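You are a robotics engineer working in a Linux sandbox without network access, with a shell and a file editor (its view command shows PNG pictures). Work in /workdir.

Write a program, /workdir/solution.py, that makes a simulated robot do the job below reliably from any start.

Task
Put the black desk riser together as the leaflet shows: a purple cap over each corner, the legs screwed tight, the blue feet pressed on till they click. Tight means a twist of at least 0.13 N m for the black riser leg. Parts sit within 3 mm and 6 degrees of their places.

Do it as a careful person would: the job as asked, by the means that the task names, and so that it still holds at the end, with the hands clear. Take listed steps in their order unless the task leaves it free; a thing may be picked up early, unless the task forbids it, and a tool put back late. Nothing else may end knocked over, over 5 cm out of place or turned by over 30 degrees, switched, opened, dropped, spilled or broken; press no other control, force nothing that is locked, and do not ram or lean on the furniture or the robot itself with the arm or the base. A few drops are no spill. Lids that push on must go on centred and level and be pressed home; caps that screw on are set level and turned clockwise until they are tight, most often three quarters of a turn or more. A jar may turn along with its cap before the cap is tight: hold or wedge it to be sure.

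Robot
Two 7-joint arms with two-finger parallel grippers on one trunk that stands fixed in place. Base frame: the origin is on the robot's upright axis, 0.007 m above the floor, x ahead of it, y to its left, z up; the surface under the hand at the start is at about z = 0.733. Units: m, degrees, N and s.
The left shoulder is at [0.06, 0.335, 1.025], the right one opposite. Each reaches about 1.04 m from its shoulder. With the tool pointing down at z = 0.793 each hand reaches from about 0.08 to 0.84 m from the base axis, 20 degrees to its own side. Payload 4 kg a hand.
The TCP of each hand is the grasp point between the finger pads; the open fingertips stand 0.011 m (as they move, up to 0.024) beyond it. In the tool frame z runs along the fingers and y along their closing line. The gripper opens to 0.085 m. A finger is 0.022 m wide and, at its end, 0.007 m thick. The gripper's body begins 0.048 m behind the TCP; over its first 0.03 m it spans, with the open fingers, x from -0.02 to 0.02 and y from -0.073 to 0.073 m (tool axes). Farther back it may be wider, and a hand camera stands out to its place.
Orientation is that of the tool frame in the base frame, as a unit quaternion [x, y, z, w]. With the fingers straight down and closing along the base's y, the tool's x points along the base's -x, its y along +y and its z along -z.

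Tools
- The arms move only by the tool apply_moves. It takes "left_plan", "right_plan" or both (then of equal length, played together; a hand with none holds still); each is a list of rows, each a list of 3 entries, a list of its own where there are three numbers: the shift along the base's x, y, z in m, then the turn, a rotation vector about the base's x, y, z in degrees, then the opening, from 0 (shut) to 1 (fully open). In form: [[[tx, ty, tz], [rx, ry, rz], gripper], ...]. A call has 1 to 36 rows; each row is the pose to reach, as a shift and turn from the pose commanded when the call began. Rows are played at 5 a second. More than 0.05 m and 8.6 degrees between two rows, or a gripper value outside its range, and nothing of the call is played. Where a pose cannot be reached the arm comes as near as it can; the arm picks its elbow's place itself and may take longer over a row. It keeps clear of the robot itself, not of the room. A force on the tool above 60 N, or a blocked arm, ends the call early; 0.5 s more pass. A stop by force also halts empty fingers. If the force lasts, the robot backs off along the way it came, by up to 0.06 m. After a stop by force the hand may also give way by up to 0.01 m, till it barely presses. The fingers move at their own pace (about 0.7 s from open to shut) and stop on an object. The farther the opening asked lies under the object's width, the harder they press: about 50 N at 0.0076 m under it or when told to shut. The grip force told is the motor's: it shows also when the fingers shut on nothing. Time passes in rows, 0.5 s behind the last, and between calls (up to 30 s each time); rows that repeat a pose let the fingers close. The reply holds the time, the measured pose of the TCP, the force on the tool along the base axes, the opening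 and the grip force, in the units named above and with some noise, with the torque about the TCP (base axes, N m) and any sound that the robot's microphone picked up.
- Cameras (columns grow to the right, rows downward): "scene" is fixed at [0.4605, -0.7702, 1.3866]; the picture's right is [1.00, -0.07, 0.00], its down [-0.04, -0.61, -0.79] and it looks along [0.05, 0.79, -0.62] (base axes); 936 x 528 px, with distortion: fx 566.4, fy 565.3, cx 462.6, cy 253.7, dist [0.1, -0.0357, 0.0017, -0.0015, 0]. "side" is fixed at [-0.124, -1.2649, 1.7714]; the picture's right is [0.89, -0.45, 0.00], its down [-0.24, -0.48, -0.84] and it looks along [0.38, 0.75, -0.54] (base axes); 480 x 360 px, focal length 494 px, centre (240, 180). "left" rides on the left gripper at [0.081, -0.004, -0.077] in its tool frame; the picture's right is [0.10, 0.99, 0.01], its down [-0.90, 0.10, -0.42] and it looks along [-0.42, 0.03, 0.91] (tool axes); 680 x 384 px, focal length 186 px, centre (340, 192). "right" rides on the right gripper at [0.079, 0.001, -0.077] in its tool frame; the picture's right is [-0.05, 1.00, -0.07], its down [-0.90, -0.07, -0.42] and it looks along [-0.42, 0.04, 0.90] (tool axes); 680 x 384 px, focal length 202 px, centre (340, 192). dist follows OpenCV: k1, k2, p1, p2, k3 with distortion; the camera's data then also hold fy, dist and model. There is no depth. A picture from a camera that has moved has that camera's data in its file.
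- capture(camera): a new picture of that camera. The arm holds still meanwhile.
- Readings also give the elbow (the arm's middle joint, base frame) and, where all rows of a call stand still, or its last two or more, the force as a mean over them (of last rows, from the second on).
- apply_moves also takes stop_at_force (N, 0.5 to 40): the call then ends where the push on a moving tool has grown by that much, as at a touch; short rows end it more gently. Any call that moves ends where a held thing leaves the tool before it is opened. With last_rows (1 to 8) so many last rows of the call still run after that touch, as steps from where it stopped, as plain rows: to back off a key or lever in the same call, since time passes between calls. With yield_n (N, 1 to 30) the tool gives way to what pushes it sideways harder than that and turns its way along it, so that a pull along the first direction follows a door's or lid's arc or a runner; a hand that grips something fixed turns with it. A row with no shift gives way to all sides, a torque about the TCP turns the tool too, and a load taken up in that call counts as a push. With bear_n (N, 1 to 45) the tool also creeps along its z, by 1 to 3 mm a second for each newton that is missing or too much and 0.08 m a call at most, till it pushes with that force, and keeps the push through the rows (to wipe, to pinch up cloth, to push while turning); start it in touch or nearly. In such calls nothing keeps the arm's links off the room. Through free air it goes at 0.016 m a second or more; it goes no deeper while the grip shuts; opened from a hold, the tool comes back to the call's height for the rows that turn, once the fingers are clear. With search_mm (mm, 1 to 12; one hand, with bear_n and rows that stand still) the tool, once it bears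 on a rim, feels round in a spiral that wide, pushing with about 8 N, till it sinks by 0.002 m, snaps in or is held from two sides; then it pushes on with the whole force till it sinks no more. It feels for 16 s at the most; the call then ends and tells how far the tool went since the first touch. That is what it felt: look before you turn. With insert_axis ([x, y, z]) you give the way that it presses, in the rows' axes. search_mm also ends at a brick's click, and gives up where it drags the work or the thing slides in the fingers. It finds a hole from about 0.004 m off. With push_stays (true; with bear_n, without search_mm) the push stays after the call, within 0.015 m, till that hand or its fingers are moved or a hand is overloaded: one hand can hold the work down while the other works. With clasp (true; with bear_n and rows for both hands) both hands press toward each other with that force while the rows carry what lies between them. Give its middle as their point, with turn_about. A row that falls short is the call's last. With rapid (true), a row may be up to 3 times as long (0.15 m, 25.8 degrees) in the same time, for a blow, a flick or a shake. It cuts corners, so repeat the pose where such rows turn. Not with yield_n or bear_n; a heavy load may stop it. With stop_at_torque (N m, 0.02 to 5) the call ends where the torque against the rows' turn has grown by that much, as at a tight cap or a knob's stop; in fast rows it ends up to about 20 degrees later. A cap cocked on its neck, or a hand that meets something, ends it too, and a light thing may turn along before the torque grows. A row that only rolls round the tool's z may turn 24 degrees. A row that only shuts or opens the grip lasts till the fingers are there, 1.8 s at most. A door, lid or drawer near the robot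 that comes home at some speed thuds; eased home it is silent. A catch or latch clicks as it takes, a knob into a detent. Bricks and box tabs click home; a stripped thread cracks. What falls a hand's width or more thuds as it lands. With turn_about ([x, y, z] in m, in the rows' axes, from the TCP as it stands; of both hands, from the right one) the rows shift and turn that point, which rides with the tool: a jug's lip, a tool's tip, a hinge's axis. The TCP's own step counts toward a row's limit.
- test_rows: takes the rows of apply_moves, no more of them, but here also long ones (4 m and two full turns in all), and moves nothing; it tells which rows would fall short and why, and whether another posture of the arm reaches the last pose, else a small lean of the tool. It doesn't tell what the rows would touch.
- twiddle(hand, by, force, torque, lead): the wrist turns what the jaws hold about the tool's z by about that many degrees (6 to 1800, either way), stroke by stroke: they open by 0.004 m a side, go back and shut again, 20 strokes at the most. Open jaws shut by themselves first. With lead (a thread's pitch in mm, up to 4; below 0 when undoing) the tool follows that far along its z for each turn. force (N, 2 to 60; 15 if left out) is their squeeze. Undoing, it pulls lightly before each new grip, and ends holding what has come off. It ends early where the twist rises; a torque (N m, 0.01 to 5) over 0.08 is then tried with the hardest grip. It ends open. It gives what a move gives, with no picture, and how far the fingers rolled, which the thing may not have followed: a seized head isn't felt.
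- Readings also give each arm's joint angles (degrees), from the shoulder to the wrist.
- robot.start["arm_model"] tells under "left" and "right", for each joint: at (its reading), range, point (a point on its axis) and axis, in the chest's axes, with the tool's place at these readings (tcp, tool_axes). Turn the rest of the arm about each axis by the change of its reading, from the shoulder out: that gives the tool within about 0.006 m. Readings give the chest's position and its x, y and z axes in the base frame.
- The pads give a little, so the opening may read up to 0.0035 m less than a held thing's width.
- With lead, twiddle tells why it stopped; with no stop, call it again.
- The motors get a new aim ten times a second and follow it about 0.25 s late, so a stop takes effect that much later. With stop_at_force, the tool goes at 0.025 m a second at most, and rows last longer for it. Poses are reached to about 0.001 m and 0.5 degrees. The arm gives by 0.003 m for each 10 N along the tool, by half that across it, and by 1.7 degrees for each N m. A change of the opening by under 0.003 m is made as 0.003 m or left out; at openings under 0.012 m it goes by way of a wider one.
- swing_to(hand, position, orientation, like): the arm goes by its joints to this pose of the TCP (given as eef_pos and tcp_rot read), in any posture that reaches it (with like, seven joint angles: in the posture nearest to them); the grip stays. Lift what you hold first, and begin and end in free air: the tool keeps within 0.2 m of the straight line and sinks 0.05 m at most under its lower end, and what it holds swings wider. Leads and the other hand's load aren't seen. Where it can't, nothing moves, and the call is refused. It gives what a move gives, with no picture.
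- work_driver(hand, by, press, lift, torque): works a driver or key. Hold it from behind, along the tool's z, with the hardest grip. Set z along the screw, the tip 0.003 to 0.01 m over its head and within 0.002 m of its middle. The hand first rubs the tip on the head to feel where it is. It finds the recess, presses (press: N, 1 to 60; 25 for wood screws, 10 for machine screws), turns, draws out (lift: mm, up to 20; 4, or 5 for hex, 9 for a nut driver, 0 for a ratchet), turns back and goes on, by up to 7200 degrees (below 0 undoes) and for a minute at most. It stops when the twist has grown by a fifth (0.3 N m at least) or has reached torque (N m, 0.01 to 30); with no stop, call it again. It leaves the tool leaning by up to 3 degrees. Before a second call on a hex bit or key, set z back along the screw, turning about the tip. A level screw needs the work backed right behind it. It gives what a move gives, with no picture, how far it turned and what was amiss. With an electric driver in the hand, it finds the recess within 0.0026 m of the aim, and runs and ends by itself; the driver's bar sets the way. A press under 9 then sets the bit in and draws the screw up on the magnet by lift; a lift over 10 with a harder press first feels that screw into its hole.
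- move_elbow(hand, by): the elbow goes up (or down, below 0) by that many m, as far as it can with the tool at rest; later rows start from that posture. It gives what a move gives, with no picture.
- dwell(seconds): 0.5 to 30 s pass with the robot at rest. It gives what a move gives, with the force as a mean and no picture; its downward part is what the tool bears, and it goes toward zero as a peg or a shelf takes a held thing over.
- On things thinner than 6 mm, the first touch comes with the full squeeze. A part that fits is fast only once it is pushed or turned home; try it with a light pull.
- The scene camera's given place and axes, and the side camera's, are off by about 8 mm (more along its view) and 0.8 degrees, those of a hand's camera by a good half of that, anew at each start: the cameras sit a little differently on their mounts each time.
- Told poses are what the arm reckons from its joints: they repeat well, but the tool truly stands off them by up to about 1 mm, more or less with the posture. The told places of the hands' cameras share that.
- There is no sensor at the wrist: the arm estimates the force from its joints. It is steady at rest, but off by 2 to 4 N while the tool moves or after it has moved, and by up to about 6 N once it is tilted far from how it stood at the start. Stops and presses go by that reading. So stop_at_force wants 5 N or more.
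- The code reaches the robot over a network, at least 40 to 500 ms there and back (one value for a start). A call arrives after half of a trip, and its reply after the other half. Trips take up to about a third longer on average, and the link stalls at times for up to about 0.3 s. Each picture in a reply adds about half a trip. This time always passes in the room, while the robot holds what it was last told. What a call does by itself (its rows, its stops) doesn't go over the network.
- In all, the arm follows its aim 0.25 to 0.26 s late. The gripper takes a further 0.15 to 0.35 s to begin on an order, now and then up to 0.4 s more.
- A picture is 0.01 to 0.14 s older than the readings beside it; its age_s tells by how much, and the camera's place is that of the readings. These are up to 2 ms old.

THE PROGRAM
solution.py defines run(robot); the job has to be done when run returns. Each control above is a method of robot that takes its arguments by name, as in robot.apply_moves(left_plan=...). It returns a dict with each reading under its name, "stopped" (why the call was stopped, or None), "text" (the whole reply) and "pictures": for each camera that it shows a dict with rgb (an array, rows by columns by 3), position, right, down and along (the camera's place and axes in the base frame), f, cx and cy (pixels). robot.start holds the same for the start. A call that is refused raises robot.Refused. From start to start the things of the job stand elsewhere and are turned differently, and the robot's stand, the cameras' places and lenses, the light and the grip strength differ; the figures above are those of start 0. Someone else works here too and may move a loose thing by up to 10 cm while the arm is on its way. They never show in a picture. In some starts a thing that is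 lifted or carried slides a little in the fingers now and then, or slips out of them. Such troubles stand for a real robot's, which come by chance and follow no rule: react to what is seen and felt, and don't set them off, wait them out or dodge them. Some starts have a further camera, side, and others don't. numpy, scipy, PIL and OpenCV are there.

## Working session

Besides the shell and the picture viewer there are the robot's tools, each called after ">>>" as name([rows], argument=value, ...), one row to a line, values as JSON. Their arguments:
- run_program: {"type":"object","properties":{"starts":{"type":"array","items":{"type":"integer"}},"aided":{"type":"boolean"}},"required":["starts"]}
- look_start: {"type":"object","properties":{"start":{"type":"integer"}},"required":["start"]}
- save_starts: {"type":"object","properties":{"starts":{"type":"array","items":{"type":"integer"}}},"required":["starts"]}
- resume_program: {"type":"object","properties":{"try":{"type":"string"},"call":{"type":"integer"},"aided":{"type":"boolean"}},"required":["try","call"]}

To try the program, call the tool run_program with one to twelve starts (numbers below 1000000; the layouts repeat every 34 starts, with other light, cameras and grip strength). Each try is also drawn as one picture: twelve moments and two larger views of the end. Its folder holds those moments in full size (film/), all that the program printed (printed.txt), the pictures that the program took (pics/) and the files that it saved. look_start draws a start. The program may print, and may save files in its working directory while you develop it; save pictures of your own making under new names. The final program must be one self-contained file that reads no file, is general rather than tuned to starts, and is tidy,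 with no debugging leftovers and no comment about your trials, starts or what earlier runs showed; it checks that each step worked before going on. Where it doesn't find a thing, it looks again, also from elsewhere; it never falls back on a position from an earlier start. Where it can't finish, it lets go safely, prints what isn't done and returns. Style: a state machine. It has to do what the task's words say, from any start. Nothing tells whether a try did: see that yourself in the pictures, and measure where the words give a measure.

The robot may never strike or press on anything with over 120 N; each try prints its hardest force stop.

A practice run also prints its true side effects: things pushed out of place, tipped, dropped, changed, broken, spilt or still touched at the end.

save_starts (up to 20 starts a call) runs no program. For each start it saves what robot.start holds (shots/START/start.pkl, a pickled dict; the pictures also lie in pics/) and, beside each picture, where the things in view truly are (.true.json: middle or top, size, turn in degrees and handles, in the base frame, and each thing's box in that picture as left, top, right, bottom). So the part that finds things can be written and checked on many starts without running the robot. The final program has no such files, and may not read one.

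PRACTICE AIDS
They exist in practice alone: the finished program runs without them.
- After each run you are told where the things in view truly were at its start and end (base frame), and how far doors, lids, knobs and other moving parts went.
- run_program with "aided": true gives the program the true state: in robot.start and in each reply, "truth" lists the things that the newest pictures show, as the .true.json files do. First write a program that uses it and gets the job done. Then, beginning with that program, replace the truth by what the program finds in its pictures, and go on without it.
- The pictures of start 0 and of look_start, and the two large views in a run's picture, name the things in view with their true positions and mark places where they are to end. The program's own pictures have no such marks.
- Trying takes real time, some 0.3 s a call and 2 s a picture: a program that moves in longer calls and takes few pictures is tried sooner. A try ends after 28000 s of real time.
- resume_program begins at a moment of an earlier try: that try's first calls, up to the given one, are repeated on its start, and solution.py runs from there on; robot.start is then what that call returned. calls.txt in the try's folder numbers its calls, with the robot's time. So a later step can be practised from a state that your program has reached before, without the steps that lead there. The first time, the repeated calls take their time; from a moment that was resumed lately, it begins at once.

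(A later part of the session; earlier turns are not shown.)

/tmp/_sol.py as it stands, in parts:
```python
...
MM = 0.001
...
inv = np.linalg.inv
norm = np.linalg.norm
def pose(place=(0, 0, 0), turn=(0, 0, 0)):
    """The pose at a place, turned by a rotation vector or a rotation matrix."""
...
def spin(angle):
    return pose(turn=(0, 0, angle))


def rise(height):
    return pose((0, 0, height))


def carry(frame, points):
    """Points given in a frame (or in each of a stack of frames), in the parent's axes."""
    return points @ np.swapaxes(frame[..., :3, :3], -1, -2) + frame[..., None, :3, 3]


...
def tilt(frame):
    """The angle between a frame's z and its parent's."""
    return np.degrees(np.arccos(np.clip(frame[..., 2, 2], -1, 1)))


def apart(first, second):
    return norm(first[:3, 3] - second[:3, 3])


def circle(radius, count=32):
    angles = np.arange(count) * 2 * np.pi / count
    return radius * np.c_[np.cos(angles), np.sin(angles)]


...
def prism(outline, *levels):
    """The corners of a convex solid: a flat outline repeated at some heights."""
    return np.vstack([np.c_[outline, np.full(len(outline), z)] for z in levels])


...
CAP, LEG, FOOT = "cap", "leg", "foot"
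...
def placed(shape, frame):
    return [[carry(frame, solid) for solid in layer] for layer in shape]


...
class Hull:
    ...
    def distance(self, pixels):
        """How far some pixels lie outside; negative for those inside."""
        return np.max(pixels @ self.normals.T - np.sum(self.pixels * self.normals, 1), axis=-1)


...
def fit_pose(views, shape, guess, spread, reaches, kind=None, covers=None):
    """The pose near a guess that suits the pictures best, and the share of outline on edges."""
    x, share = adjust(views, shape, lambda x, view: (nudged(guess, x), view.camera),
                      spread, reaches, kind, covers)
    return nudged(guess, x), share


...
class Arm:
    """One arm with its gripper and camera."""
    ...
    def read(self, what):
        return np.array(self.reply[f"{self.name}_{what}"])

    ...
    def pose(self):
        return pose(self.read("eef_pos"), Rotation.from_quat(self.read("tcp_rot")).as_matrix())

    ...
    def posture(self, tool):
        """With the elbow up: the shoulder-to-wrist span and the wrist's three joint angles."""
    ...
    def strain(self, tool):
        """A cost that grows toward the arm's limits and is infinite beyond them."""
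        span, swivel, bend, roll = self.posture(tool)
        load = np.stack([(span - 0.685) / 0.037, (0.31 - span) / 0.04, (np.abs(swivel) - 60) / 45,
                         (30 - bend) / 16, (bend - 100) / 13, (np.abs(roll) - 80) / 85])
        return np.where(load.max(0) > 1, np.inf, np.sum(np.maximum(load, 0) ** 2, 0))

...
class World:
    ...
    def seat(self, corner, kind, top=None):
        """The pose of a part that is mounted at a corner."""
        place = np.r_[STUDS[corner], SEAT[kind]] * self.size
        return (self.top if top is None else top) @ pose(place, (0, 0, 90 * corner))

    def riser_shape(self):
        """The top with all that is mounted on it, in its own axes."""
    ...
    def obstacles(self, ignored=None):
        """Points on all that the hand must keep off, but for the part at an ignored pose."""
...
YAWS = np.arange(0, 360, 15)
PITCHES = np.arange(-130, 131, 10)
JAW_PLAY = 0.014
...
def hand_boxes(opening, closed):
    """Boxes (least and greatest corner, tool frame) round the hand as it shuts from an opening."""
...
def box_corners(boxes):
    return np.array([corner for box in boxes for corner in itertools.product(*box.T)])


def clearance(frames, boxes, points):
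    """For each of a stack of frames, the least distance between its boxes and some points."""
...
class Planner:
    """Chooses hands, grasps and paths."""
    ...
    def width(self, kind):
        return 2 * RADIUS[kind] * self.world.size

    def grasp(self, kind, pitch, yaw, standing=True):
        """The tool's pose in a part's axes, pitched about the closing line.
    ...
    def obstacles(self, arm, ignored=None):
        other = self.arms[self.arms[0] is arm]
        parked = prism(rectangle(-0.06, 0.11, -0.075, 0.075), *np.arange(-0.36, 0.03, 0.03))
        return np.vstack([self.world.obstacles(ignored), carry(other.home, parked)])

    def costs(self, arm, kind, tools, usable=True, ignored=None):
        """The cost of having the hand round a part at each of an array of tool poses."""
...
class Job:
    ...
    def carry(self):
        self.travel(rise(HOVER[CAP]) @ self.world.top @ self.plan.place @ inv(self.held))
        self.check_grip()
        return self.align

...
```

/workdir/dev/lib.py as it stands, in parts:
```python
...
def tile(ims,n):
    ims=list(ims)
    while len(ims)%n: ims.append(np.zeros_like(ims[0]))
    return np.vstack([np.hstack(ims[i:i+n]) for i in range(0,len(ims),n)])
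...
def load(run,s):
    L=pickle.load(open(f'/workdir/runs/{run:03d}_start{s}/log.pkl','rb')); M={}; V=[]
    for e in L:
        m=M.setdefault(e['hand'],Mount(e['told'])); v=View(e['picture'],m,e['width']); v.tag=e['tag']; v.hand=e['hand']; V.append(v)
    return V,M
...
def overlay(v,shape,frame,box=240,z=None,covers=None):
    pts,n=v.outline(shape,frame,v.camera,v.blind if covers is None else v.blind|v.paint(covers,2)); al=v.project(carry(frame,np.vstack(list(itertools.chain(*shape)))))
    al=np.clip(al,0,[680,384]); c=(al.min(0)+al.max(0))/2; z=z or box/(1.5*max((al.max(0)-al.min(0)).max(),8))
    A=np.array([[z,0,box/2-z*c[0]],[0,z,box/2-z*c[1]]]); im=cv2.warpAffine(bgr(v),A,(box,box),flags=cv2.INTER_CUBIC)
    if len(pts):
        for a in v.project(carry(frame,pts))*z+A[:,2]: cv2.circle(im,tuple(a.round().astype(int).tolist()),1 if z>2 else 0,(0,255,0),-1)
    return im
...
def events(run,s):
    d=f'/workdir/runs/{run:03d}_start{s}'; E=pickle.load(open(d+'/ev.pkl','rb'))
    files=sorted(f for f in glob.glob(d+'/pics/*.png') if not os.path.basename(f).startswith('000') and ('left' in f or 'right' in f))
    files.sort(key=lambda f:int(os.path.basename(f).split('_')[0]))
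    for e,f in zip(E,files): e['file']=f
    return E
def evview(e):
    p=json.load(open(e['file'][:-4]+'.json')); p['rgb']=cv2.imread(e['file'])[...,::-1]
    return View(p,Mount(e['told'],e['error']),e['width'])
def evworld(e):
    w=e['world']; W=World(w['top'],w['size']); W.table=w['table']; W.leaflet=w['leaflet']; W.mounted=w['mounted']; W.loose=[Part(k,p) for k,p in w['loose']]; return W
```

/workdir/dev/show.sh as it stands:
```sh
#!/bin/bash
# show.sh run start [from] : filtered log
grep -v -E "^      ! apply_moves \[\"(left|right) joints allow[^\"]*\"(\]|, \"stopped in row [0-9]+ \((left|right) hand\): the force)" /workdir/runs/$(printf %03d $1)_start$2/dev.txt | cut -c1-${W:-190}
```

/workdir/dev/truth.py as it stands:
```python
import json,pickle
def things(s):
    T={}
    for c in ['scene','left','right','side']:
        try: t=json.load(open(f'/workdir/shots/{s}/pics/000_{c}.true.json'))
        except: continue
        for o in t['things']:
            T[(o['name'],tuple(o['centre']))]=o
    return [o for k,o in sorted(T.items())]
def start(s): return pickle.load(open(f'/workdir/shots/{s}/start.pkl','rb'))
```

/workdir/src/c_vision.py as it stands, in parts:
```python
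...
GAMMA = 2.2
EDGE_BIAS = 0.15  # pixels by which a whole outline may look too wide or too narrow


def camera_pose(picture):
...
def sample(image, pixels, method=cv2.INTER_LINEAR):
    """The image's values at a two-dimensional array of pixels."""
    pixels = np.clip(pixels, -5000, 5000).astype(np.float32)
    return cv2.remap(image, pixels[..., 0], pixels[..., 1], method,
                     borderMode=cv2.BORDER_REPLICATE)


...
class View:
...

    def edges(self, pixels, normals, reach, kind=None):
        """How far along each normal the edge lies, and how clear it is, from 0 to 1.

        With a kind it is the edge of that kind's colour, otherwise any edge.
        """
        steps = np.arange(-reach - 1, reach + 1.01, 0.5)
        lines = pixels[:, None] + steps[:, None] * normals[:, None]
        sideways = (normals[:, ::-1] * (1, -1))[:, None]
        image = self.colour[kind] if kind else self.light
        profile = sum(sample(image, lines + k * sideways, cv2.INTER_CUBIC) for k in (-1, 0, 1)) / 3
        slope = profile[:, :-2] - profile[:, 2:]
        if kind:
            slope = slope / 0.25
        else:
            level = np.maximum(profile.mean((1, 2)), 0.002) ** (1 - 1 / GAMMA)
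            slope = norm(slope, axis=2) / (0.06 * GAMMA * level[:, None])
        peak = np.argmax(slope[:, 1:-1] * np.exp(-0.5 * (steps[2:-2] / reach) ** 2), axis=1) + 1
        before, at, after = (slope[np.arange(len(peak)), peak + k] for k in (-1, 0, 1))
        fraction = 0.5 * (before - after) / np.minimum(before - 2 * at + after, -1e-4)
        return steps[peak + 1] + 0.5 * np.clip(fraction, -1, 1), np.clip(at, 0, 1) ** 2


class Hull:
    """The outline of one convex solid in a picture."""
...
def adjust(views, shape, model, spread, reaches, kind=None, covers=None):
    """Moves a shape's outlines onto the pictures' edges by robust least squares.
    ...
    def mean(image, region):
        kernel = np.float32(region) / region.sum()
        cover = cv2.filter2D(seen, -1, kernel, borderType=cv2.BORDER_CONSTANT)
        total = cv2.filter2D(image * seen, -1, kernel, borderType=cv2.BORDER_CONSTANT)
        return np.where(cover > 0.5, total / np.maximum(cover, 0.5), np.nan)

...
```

View /tmp/a.png

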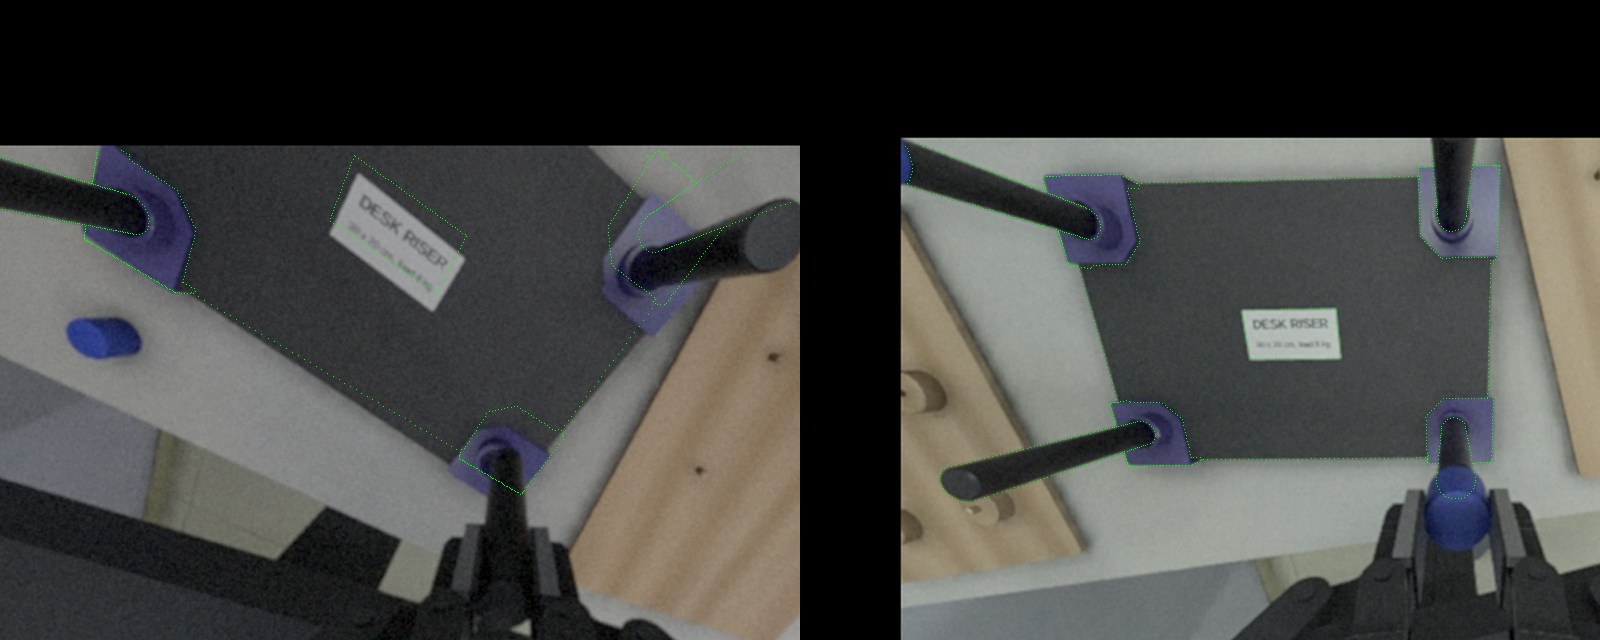

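```bash
cd /workdir
python3 - <<'E'
p='/workdir/src/c_vision.py'; s=open(p).read()
a=s.index('    def edges('); b=s.index('        peak = np.argmax')
s=s[:a]+'''    def edges(self, pixels, normals, reach, kind=None):
        """How far along each normal the edge lies, and how clear it is, from 0 to 1.

        With a kind, a far edge is where that kind's colour ends, and a near one is any sharp
        edge with that colour on its inner side.
        """
        steps = np.arange(-reach - 1, reach + 1.01, 0.5)
        sideways = (normals[:, ::-1] * (1, -1))[:, None]

        def profile(image, inset=0.0):
            lines = pixels[:, None] + (steps[:, None] - inset) * normals[:, None]
            return sum(sample(image, lines + k * sideways, cv2.INTER_CUBIC) for k in (-1, 0, 1)) / 3

        if kind and reach > NEAR:
            colour = profile(self.colour[kind])
            slope = (colour[:, :-2] - colour[:, 2:]) / 0.25
        else:
            light = profile(self.light)
            level = np.maximum(light.mean((1, 2)), 0.002) ** (1 - 1 / GAMMA)
            slope = norm(light[:, :-2] - light[:, 2:], axis=2) / (0.06 * GAMMA * level[:, None])
            if kind:
                slope *= np.clip(4 * profile(self.colour[kind], 2)[:, 1:-1], 0, 1)
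'''+s[b:]
s=s.replace('''too narrow
''','''too narrow
NEAR = 3  # pixels
''')
open(p,'w').write(s)
E
cat > /tmp/c.py <<'E'
exec(open('/workdir/dev/lib.py').read())
np.set_printoptions(precision=1)
D=[]
for run,s in [(13,0),(13,3),(13,12),(16,0),(16,3),(16,12),(16,16)]:
    E=events(run,s)
    for p,e in zip(E,E[1:]):
        if e['state']=='align' and p['state']=='approach' and (run,s,e['call']) not in [(16,3,514),(16,3,624)]: D.append((run,s,e))
def fit_held(W,view,kind,expected,sw,starts,disc):
    shape, pinch = W.shapes[kind], rise(0.015)
    if kind==LEG and disc: shape=shape+[[prism(circle(9.4),115)*W.size]]
    def fit(guess, slide, swivel, reaches):
        def moved(x): return pinch @ pose(x[:3], x[3:]) @ inv(pinch) @ guess
        spread = [slide, 0.0005, slide, 0.4, swivel, swivel if kind == CAP else 0.5]
        x, share = adjust([view], shape, lambda x, _: (view.tool @ moved(x), view.camera), spread, reaches, kind)
        return moved(x), share
    steady = fit(expected, 0.0005, 0.4, [3, 2, 1.5, 1.5])
    c=[fit(expected,.004,sw,[16,12,8,5,4,3,2,1.5,1.5])]+[fit(pose((x,0,z))@expected,.002,sw,[3,3,2,1.5,1.5]) for x,z in starts]
    slipped=max(c,key=lambda f:f[1])
    return slipped if slipped[1] > steady[1] + 0.08 else steady
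rng=np.random.default_rng(0)
for kind in (LEG,FOOT,CAP):
  for name,sw,starts,disc in [('sw.5',.5,[],1),('sw.5 ring',.5,circle(.003,6),1)]+([('nodisc ring',.5,circle(.003,6),0),('sw2 ring',2,circle(.003,6),1)] if kind==LEG else []):
    out={0:[],3:[]}
    for run,s,e in [d for d in D if d[2]['part'][0]==kind][:16]:
        v=evview(e); W=evworld(e)
        for mag,a in [(0,0),(3,.4),(3,2),(3,3.6),(3,5.1)]:
            ex=pose((mag*MM*np.cos(a),0,mag*MM*np.sin(a)))@e['held']
            f,q=fit_held(W,v,kind,ex,sw,starts,disc); d=((v.tool@f)-(v.tool@e['held']))[:3,3]*1000
            out[mag].append((norm(d[:2]),abs(d[2]),q))
    print(kind,name,*[f'| {m}: n{len(o)} xy {np.percentile(np.array(o)[:,0],[50,80,90,100])} z {np.percentile(np.array(o)[:,1],[50,90,100])} qmin {np.min(np.array(o)[:,2]):.2f}' for m,o in out.items()],flush=True)
E
time python3 /tmp/c.py
```

```text
leg sw.5 | 0: n16 xy [0.5 0.8 0.9 0.9] z [0.1 0.2 0.7] qmin 0.56 | 3: n64 xy [1.3 2.4 2.6 4.2] z [2.2 5.8 9.7] qmin 0.30
leg sw.5 ring | 0: n16 xy [0.5 0.8 1.  2.1] z [0.2 0.4 1.2] qmin 0.66 | 3: n64 xy [1.1 1.6 2.2 4.2] z [1.5 2.9 4.4] qmin 0.55
leg nodisc ring | 0: n16 xy [0.5 0.7 0.7 2.1] z [0.1 0.3 0.5] qmin 0.74 | 3: n64 xy [0.8 1.5 2.  3.5] z [0.8 2.8 6.2] qmin 0.67
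leg sw2 ring | 0: n16 xy [0.6 0.9 1.1 3.2] z [0.2 1.6 2.6] qmin 0.66 | 3: n64 xy [1.1 1.7 3.5 4.5] z [1.9 2.9 3.6] qmin 0.64
foot sw.5 | 0: n7 xy [0.3 0.4 0.4 0.4] z [0.1 0.2 0.2] qmin 0.87 | 3: n28 xy [0.9 1.8 1.9 2.1] z [1.4 2.4 2.8] qmin 0.84
foot sw.5 ring | 0: n7 xy [0.3 0.4 0.4 0.4] z [0.1 0.2 0.2] qmin 0.87 | 3: n28 xy [1.6 1.9 2.  2.1] z [2.  2.4 2.8] qmin 0.84
cap sw.5 | 0: n16 xy [0.3 0.6 0.7 0.7] z [0.1 0.2 0.3] qmin 0.54 | 3: n64 xy [1.1 1.9 2.2 3.3] z [2.  2.8 3.5] qmin 0.46
cap sw.5 ring | 0: n16 xy [0.3 0.6 0.7 1.1] z [0.1 0.3 1.3] qmin 0.54 | 3: n64 xy [1.  1.8 2.  3.3] z [1.4 2.6 3. ] qmin 0.46
real	0m24.330s
user	0m24.083s
sys	0m0.163s
```

```bash
cd /workdir && cat > /tmp/c.py <<'E'
exec(open('/workdir/dev/lib.py').read())
np.set_printoptions(precision=1)
D=[]
for run,s in [(13,0),(13,3),(13,12),(16,0),(16,3),(16,12),(16,16)]:
    E=events(run,s)
    for p,e in zip(E,E[1:]):
        if e['state']=='align' and p['state']=='approach': D.append((run,s,e))
def fit(W,view,kind,guess, slide, swivel, reaches):
        shape, pinch = W.shapes[kind], rise(0.015)
        def moved(x): return pinch @ pose(x[:3], x[3:]) @ inv(pinch) @ guess
        spread = [slide, 0.0007, slide, 0.4, swivel, swivel if kind == CAP else 0.5]
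        x, share = adjust([view], shape, lambda x, _: (view.tool @ moved(x), view.camera), spread, reaches, kind)
        return moved(x), share
ims=[]
for kind in (LEG,FOOT,CAP):
    print(kind)
    for run,s,e in [d for d in D if d[2]['part'][0]==kind]:
        v=evview(e); W=evworld(e)
        f,q=fit(W,v,kind,e['held'],.003,.5,[3,3,2,1.5,1.5]); d=(f-e['held'])[:3,3]*1000
        print(s,d,'%.2f;'%q,end=' ')
        if kind==FOOT or (run,s,e['call'])==(16,3,514): ims.append(overlay(v,W.shapes[kind],v.tool@e['held'],box=320))
    print()
cv2.imwrite('/tmp/a.png',tile(ims,5))
E
python3 /tmp/c.py
```

```text
leg
0 [-0.8  0.2  0.7] 0.88; 0 [-0.1  0.2 -0. ] 0.84; 3 [-1.2  0.1  1.2] 0.83; 12 [-0.4  0.1  0.8] 0.95; 0 [ 0.   0.1 -0.6] 0.88; 0 [ 0.1  0.7 -0.1] 0.81; 0 [ 0.6  0.6 -0.3] 0.90; 0 [-0.8  0.2  0.8] 0.73; 3 [-1.  -0.2  0.2] 0.68; 3 [-0.6  0.6 -0.3] 0.79; 3 [ 0.6  0.6 -1.1] 0.73; 3 [-1.4  1.  -0.2] 0.75; 3 [ 0.6  0.4 -1.8] 0.64; 12 [-0.3  0.6 -0.1] 0.93; 12 [0.5 0.1 0.5] 0.91; 16 [-0.3 -0.3  0. ] 0.87; 16 [ 0.5  0.6 -0. ] 0.94; 16 [ 0.  -0.2  0.4] 0.93; 
foot
0 [ 0.1  0.  -0.4] 0.87; 0 [-0.1 -0.2 -0.1] 0.94; 0 [-0.1  0.2 -0.5] 0.95; 0 [ 0.1 -0.2 -0.3] 0.98; 3 [-1.6 -0.3 -2.1] 0.96; 3 [-0.4  0.  -0.2] 0.92; 3 [-0.2  0.1 -0.2] 0.89; 16 [-0.2 -0.4 -0. ] 0.94; 
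cap
0 [-0.1 -0.6  1.4] 0.65; 0 [ 0.1 -0.3 -0.1] 0.76; 0 [ 0.1  0.6 -0.7] 0.54; 0 [-0.3  0.1 -0.1] 0.84; 3 [-0.3 -0.6 -0.5] 0.76; 3 [ 0.2 -0.  -0.1] 0.77; 3 [0.1 0.8 0.2] 0.73; 3 [-0.  -0.4 -0.6] 0.81; 12 [ 0.3 -0.6 -0.3] 0.76; 12 [0.1 0.3 0.2] 0.76; 12 [-0.6 -0.1  0.4] 0.85; 12 [-0.6  0.6  0.2] 0.79; 0 [ 0.2 -0.1 -0.6] 0.79; 0 [ 0.1  0.1 -0.3] 0.76; 0 [-0.3  0.2  0.2] 0.89; 0 [-0.2 -0.1 -0.4] 0.84; 3 [-0.4 -0.5 -0.1] 0.76; 3 [-0.4 -0.6  0.1] 0.86; 3 [-0.3 -0.8 -0.2] 0.79; 3 [-0.6 -0.5 -0.2] 0.80; 12 [-0.  -0.4  0.1] 0.77; 12 [ 0.4 -0.4  0. ] 0.75; 12 [-0.2 -0.2  0.1] 0.86; 12 [-0.9  0.6  0.9] 0.80; 16 [-0.3  0.6  0.2] 0.88; 16 [-0.1 -0.6 -0. ] 0.97; 16 [0.4 0.  0.3] 0.92; 16 [0.2 0.2 0.6] 0.67; 
```

View /tmp/a.png

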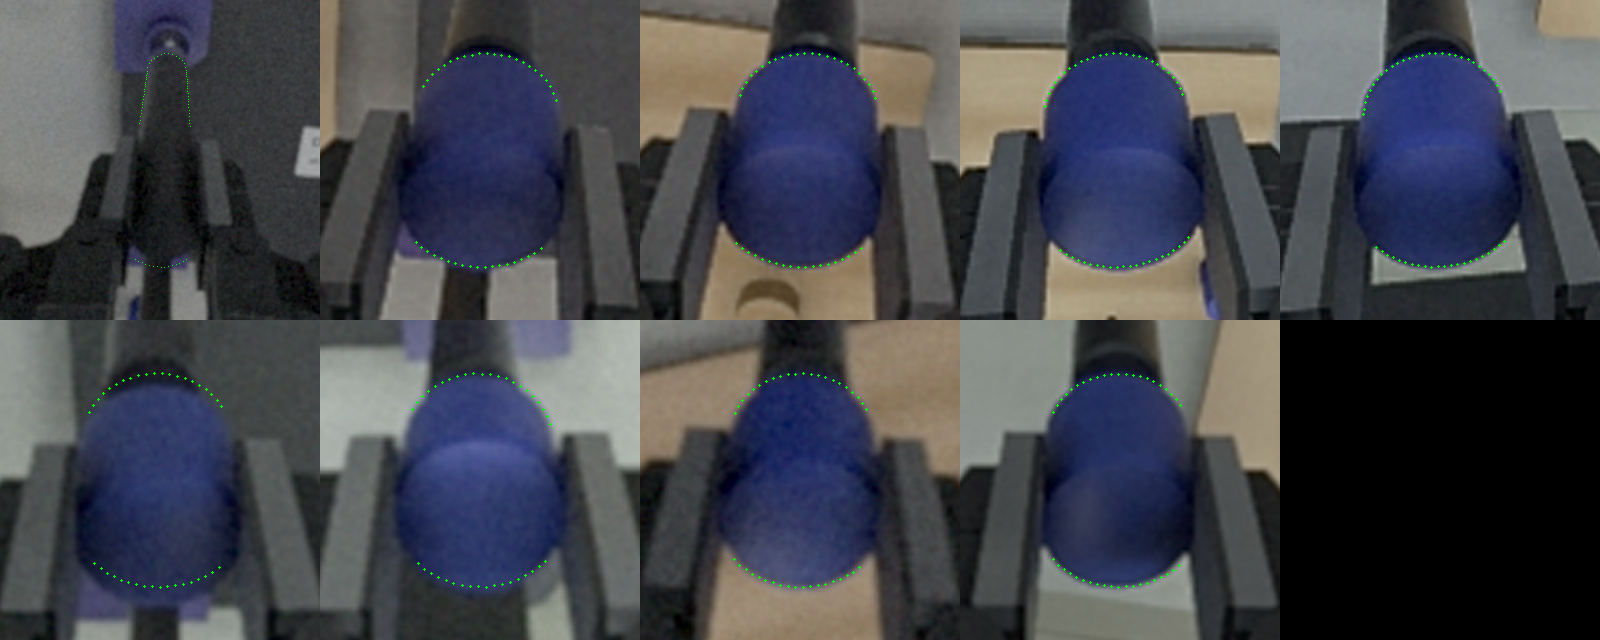

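```bash
cd /workdir && cat > /tmp/d.py <<'E'
exec(open('/workdir/dev/lib.py').read())
np.set_printoptions(precision=2)
rng=np.random.default_rng(0)
for run,s in [(16,0),(16,3),(16,12),(16,16)]:
    good=[];bad=[];rec=[]
    for e in events(run,s):
        if e['state'] not in('align','verify'): continue
        v=evview(e); W=evworld(e); o=[o for o in e['truth'] if 'top' in o['name']][0]
        cov=lambda seen: placed(W.shapes[e['part'][0]], seen.tool @ e['held']) if e['held'] is not None else []
        T=pose((*o['centre'][:2],W.top[2,3]),(0,0,o['yaw'])); sp=[0.004, 0.004, 0.0003, 0, 0, 2]
        t,q=fit_pose([v],W.riser_shape(),T,sp,[3,2,1.5,1.5],covers=cov); good.append(q)
        k=np.argmin([norm((W.seat(k,CAP)-v.tool)[:2,3]) for k in range(4)]); c=W.seat(k,CAP,t)
        a=rng.choice([-8,-4,-2,2,4,8]); g=c@spin(a)@inv(c)@t
        for R,S,L in (([3,2,1.5,1.5],sp,bad),([24,16,12,8,5,3,2,1.5],[.02,.02,.0003,0,0,6],rec)):
            t2,q2=fit_pose([v],W.riser_shape(),g,S,R,covers=cov)
            if apart(t,t2)>.002: L.append(q2)
    print(s,len(good),'good',np.percentile(good,[0,5,20,50]),'bad',len(bad),np.sort(bad)[-5:],'wide fails',len(rec),np.sort(rec)[-4:])
E
time python3 /tmp/d.py; cat > /tmp/e.py <<'E'
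exec(open('/workdir/dev/lib.py').read())
np.set_printoptions(precision=2)
for s in (0,3,12,16):
    T=pickle.load(open(f'/workdir/runs/016_start{s}/trace.pkl','rb'))
    y=np.array([t['left_elbow'][1] for t in T]); i=y.argmax(); yr=np.array([t['right_elbow'][1] for t in T])
    dt={}
    for a,b in zip(T,T[1:]): k='elbow' if b['name']=='move_elbow' else b['state']; dt[k]=dt.get(k,0)+b['t']-a['t']
    print(s,'max left elbow y',T[i]['left_elbow'],T[i]['state'],T[i]['left_eef_pos'],'right min',yr.min(),'n elbow',sum(t['name']=='move_elbow' for t in T),{k:round(v) for k,v in dt.items()})
E
python3 /tmp/e.py; dev/show.sh 16 16 | tail -42 | head -22
```

```text
0 31 good [0.76 0.78 0.81 0.83] bad 22 [0.43 0.43 0.44 0.48 0.52] wide fails 7 [0.42 0.45 0.49 0.54]
3 41 good [0.73 0.74 0.75 0.77] bad 29 [0.47 0.47 0.47 0.48 0.49] wide fails 7 [0.44 0.46 0.49 0.59]
12 17 good [0.7  0.73 0.8  0.84] bad 13 [0.46 0.49 0.49 0.52 0.55] wide fails 7 [0.83 0.86 0.87 0.92]
16 22 good [0.75 0.77 0.79 0.81] bad 16 [0.36 0.36 0.39 0.45 0.45] wide fails 3 [0.26 0.28 0.31]
0 max left elbow y [0.3181, 0.4821, 1.3209] approach [0.5825, 0.4119, 0.8143] right min -0.4949 n elbow 11 {'find_top': 68, 'elbow': 23, 'inspect': 140, 'approach': 127, 'pick_up': 38, 'carry': 61, 'align': 57, 'insert': 39, 'release': 60, 'search': 30, 'verify': 59, 'screw': 402, 'finish': 7}
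3 max left elbow y [-0.0381, 0.411, 1.426] inspect [0.2694, 0.3509, 1.0989] right min -0.501 n elbow 10 {'find_top': 77, 'elbow': 21, 'inspect': 213, 'approach': 178, 'pick_up': 43, 'carry': 72, 'align': 111, 'insert': 73, 'release': 58, 'verify': 67, 'screw': 515, 'recover': 46, 'set_down': 6, 'search': 31, 'finish': 5}
12 max left elbow y [0.285, 0.495, 1.3398] approach [0.5674, 0.482, 0.817] right min -0.3722 n elbow 7 {'find_top': 82, 'elbow': 13, 'inspect': 62, 'approach': 93, 'pick_up': 21, 'carry': 28, 'align': 44, 'insert': 27, 'release': 25, 'verify': 31, 'screw': 659, 'recover': 34, 'finish': 10}
16 max left elbow y [0.3791, 0.511, 1.2309] screw [0.574, 0.2695, 0.863] right min -0.4101 n elbow 9 {'find_top': 66, 'elbow': 18, 'inspect': 127, 'approach': 114, 'recover': 34, 'pick_up': 31, 'carry': 42, 'align': 34, 'insert': 22, 'release': 35, 'verify': 53, 'search': 27, 'screw': 415, 'set_down': 7, 'finish': 9}
    gap 1.5 off [0.8 0.2] F [-2.4 -1.7  3.4]
release foot call 558 t 981 real 1259
      ! apply_moves ['heard: snap']
    pushed True F [-6.7 -5.3 20. ] lag 10.7 gap 0.2
verify foot call 564 t 988 real 1279
    top moved [ 0.3 -0.2 -0. ] 0.0
    refine 1 q0.94 [-0.   0.   0.1] err [-0.2 -0.5 -1. ] tilt 0/0
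    seat err [-0.2 -0.5 -1. ] tilt 0/0
choose foot call 565 t 988 real 1280
inspect foot call 565 t 988 real 1280
    recognise q0.98 [ 492.9 -237.9  754.7] tilt 0 err [-0.1  0.1 -1.2] tilt 0/0
    hollow 0.04
    plan -0.4 right corner 2 pitch 0 pick [446.2  -0.   35.3 -12.6] place [694.9  -0.   82.8  50.4]
approach foot call 569 t 994 real 1285
    refine 1 q0.97 [-0.1  0.1  0.3] err [-0.2  0.2 -0.8] tilt 0/0
    refine 3 q0.96 [-0.   0.   0.2] err [-0.1  0.1 -0.9] tilt 0/0
pick_up foot call 575 t 1002 real 1291
    width 25.2 of 25.4 83.2 [ 23.9  34.6  17.5 105.3 -14.5  42.3   1.5]
carry foot call 577 t 1005 real 1295
   TROUBLE Trouble('there is no clear way for the hand')
recover foot call 577 t 1005 real 1295
    top moved [ 0.4  0.1 -0.1] 0.0
real	0m14.997s
user	0m14.756s
sys	0m0.259s
```

```bash
cd /workdir && cat /tmp/t8.py; cat >> dev/lib.py <<'E'
class FakeRobot:
    def __init__(s,n): s.start=start(n)
def arms_for(n): r=FakeRobot(n%34); return [Arm(r,h) for h in('left','right')]
E
cat > /tmp/f.py <<'E'
exec(open('/workdir/dev/lib.py').read())
np.set_printoptions(precision=2,linewidth=250)
E=[e for e in events(16,3) if e['state']=='recover']; e=E[-1]; W=evworld(e); A=arms_for(3); P=Planner(W,A); p=W.loose[0]
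print(len(W.loose),p.pose,W.table)
g=np.array([[P.grasp(FOOT,pi,y,False) for y in YAWS] for pi in PITCHES]); tools=p.pose@g
for i in (4,5,9,17,21,22):
  for j in (0,12):
    t=tools[i,j]
    if 180-tilt(t)<62:
        b=hand_boxes(P.width(FOOT)+JAW_PLAY,P.width(FOOT)); body=carry(t,box_corners(b[5:]))
        print(PITCHES[i],YAWS[j],'lean %.0f roll %.2f'%(180-tilt(t),t[2,1]),np.array(A[1].posture(t)),A[1].strain(t),clearance(t[None],b,P.obstacles(A[1],p.pose)),body[:,2].min()-W.table,P.known_area.distance(body[:,:2]).max(),P.costs(A[1],FOOT,t[None],True,p.pose))
E
python3 /tmp/f.py; dev/show.sh 16 3 | tail -32 | head -12
```

```text
exec(open('/workdir/dev/lib.py').read())
class R: pass
for s in (16,28,31,32):
    V,top,size=survey12(s); r=R(); r.start=start(s); J=Job(r); W=J.world=World(top,size); TH=things(s); W.find_leaflet(V); t=time.time(); J.take_stock(V); t1=time.time()
    P=Planner(W,J.arms); out=[]
    for p in W.loose:
        p.pose=W.right_way_round(V,p)
        if p.kind!=CAP and lies(p.pose): p.pose=p.pose@spin(heading(p.pose[2,:2]))
        o=''
        for c in range(4) if lies(p.pose) else []:
            pl=P.plan(p,[c],J.arms[0]); o+=' '+('NONE' if pl is None else '%s%d%s/%.0f'%(pl.arm.name[0],round(180-tilt(pl.pick)),'R' if pl.corner is None else '',pl.cost))
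        if o: out.append(p.kind[0]+' '+cmp(W,p,TH)+o)
    print(s,round(t1-t,1),round(time.time()-t1,1),' | '.join(out))
1 [[ 1.    0.    0.    0.58]
 [ 0.   -1.   -0.   -0.31]
 [ 0.    0.   -1.    0.78]
 [ 0.    0.    0.    1.  ]] 0.7475585143519451
   TROUBLE Trouble('there is no clear way for the hand')
recover foot call 766 t 1440 real 1915
    top moved [0.1 0.3 0. ] -0.0
choose foot call 770 t 1448 real 1921
inspect foot call 770 t 1448 real 1921
    recognise q0.84 [ 584.4 -313.7  758.7] tilt 0 err [0.4 0.3 2.7] tilt 0/180
    hollow 1.02
    plan 24.9 left corner None pitch 130 pick [643.5  69.7  38.6 102. ] place [721.6  30.4 104.1 -50.2]
approach foot call 775 t 1460 real 1931
   TROUBLE Trouble('there is no clear way for the hand')
recover foot call 776 t 1467 real 1935
    top moved [-0.1  0.  -0. ] -0.0
```

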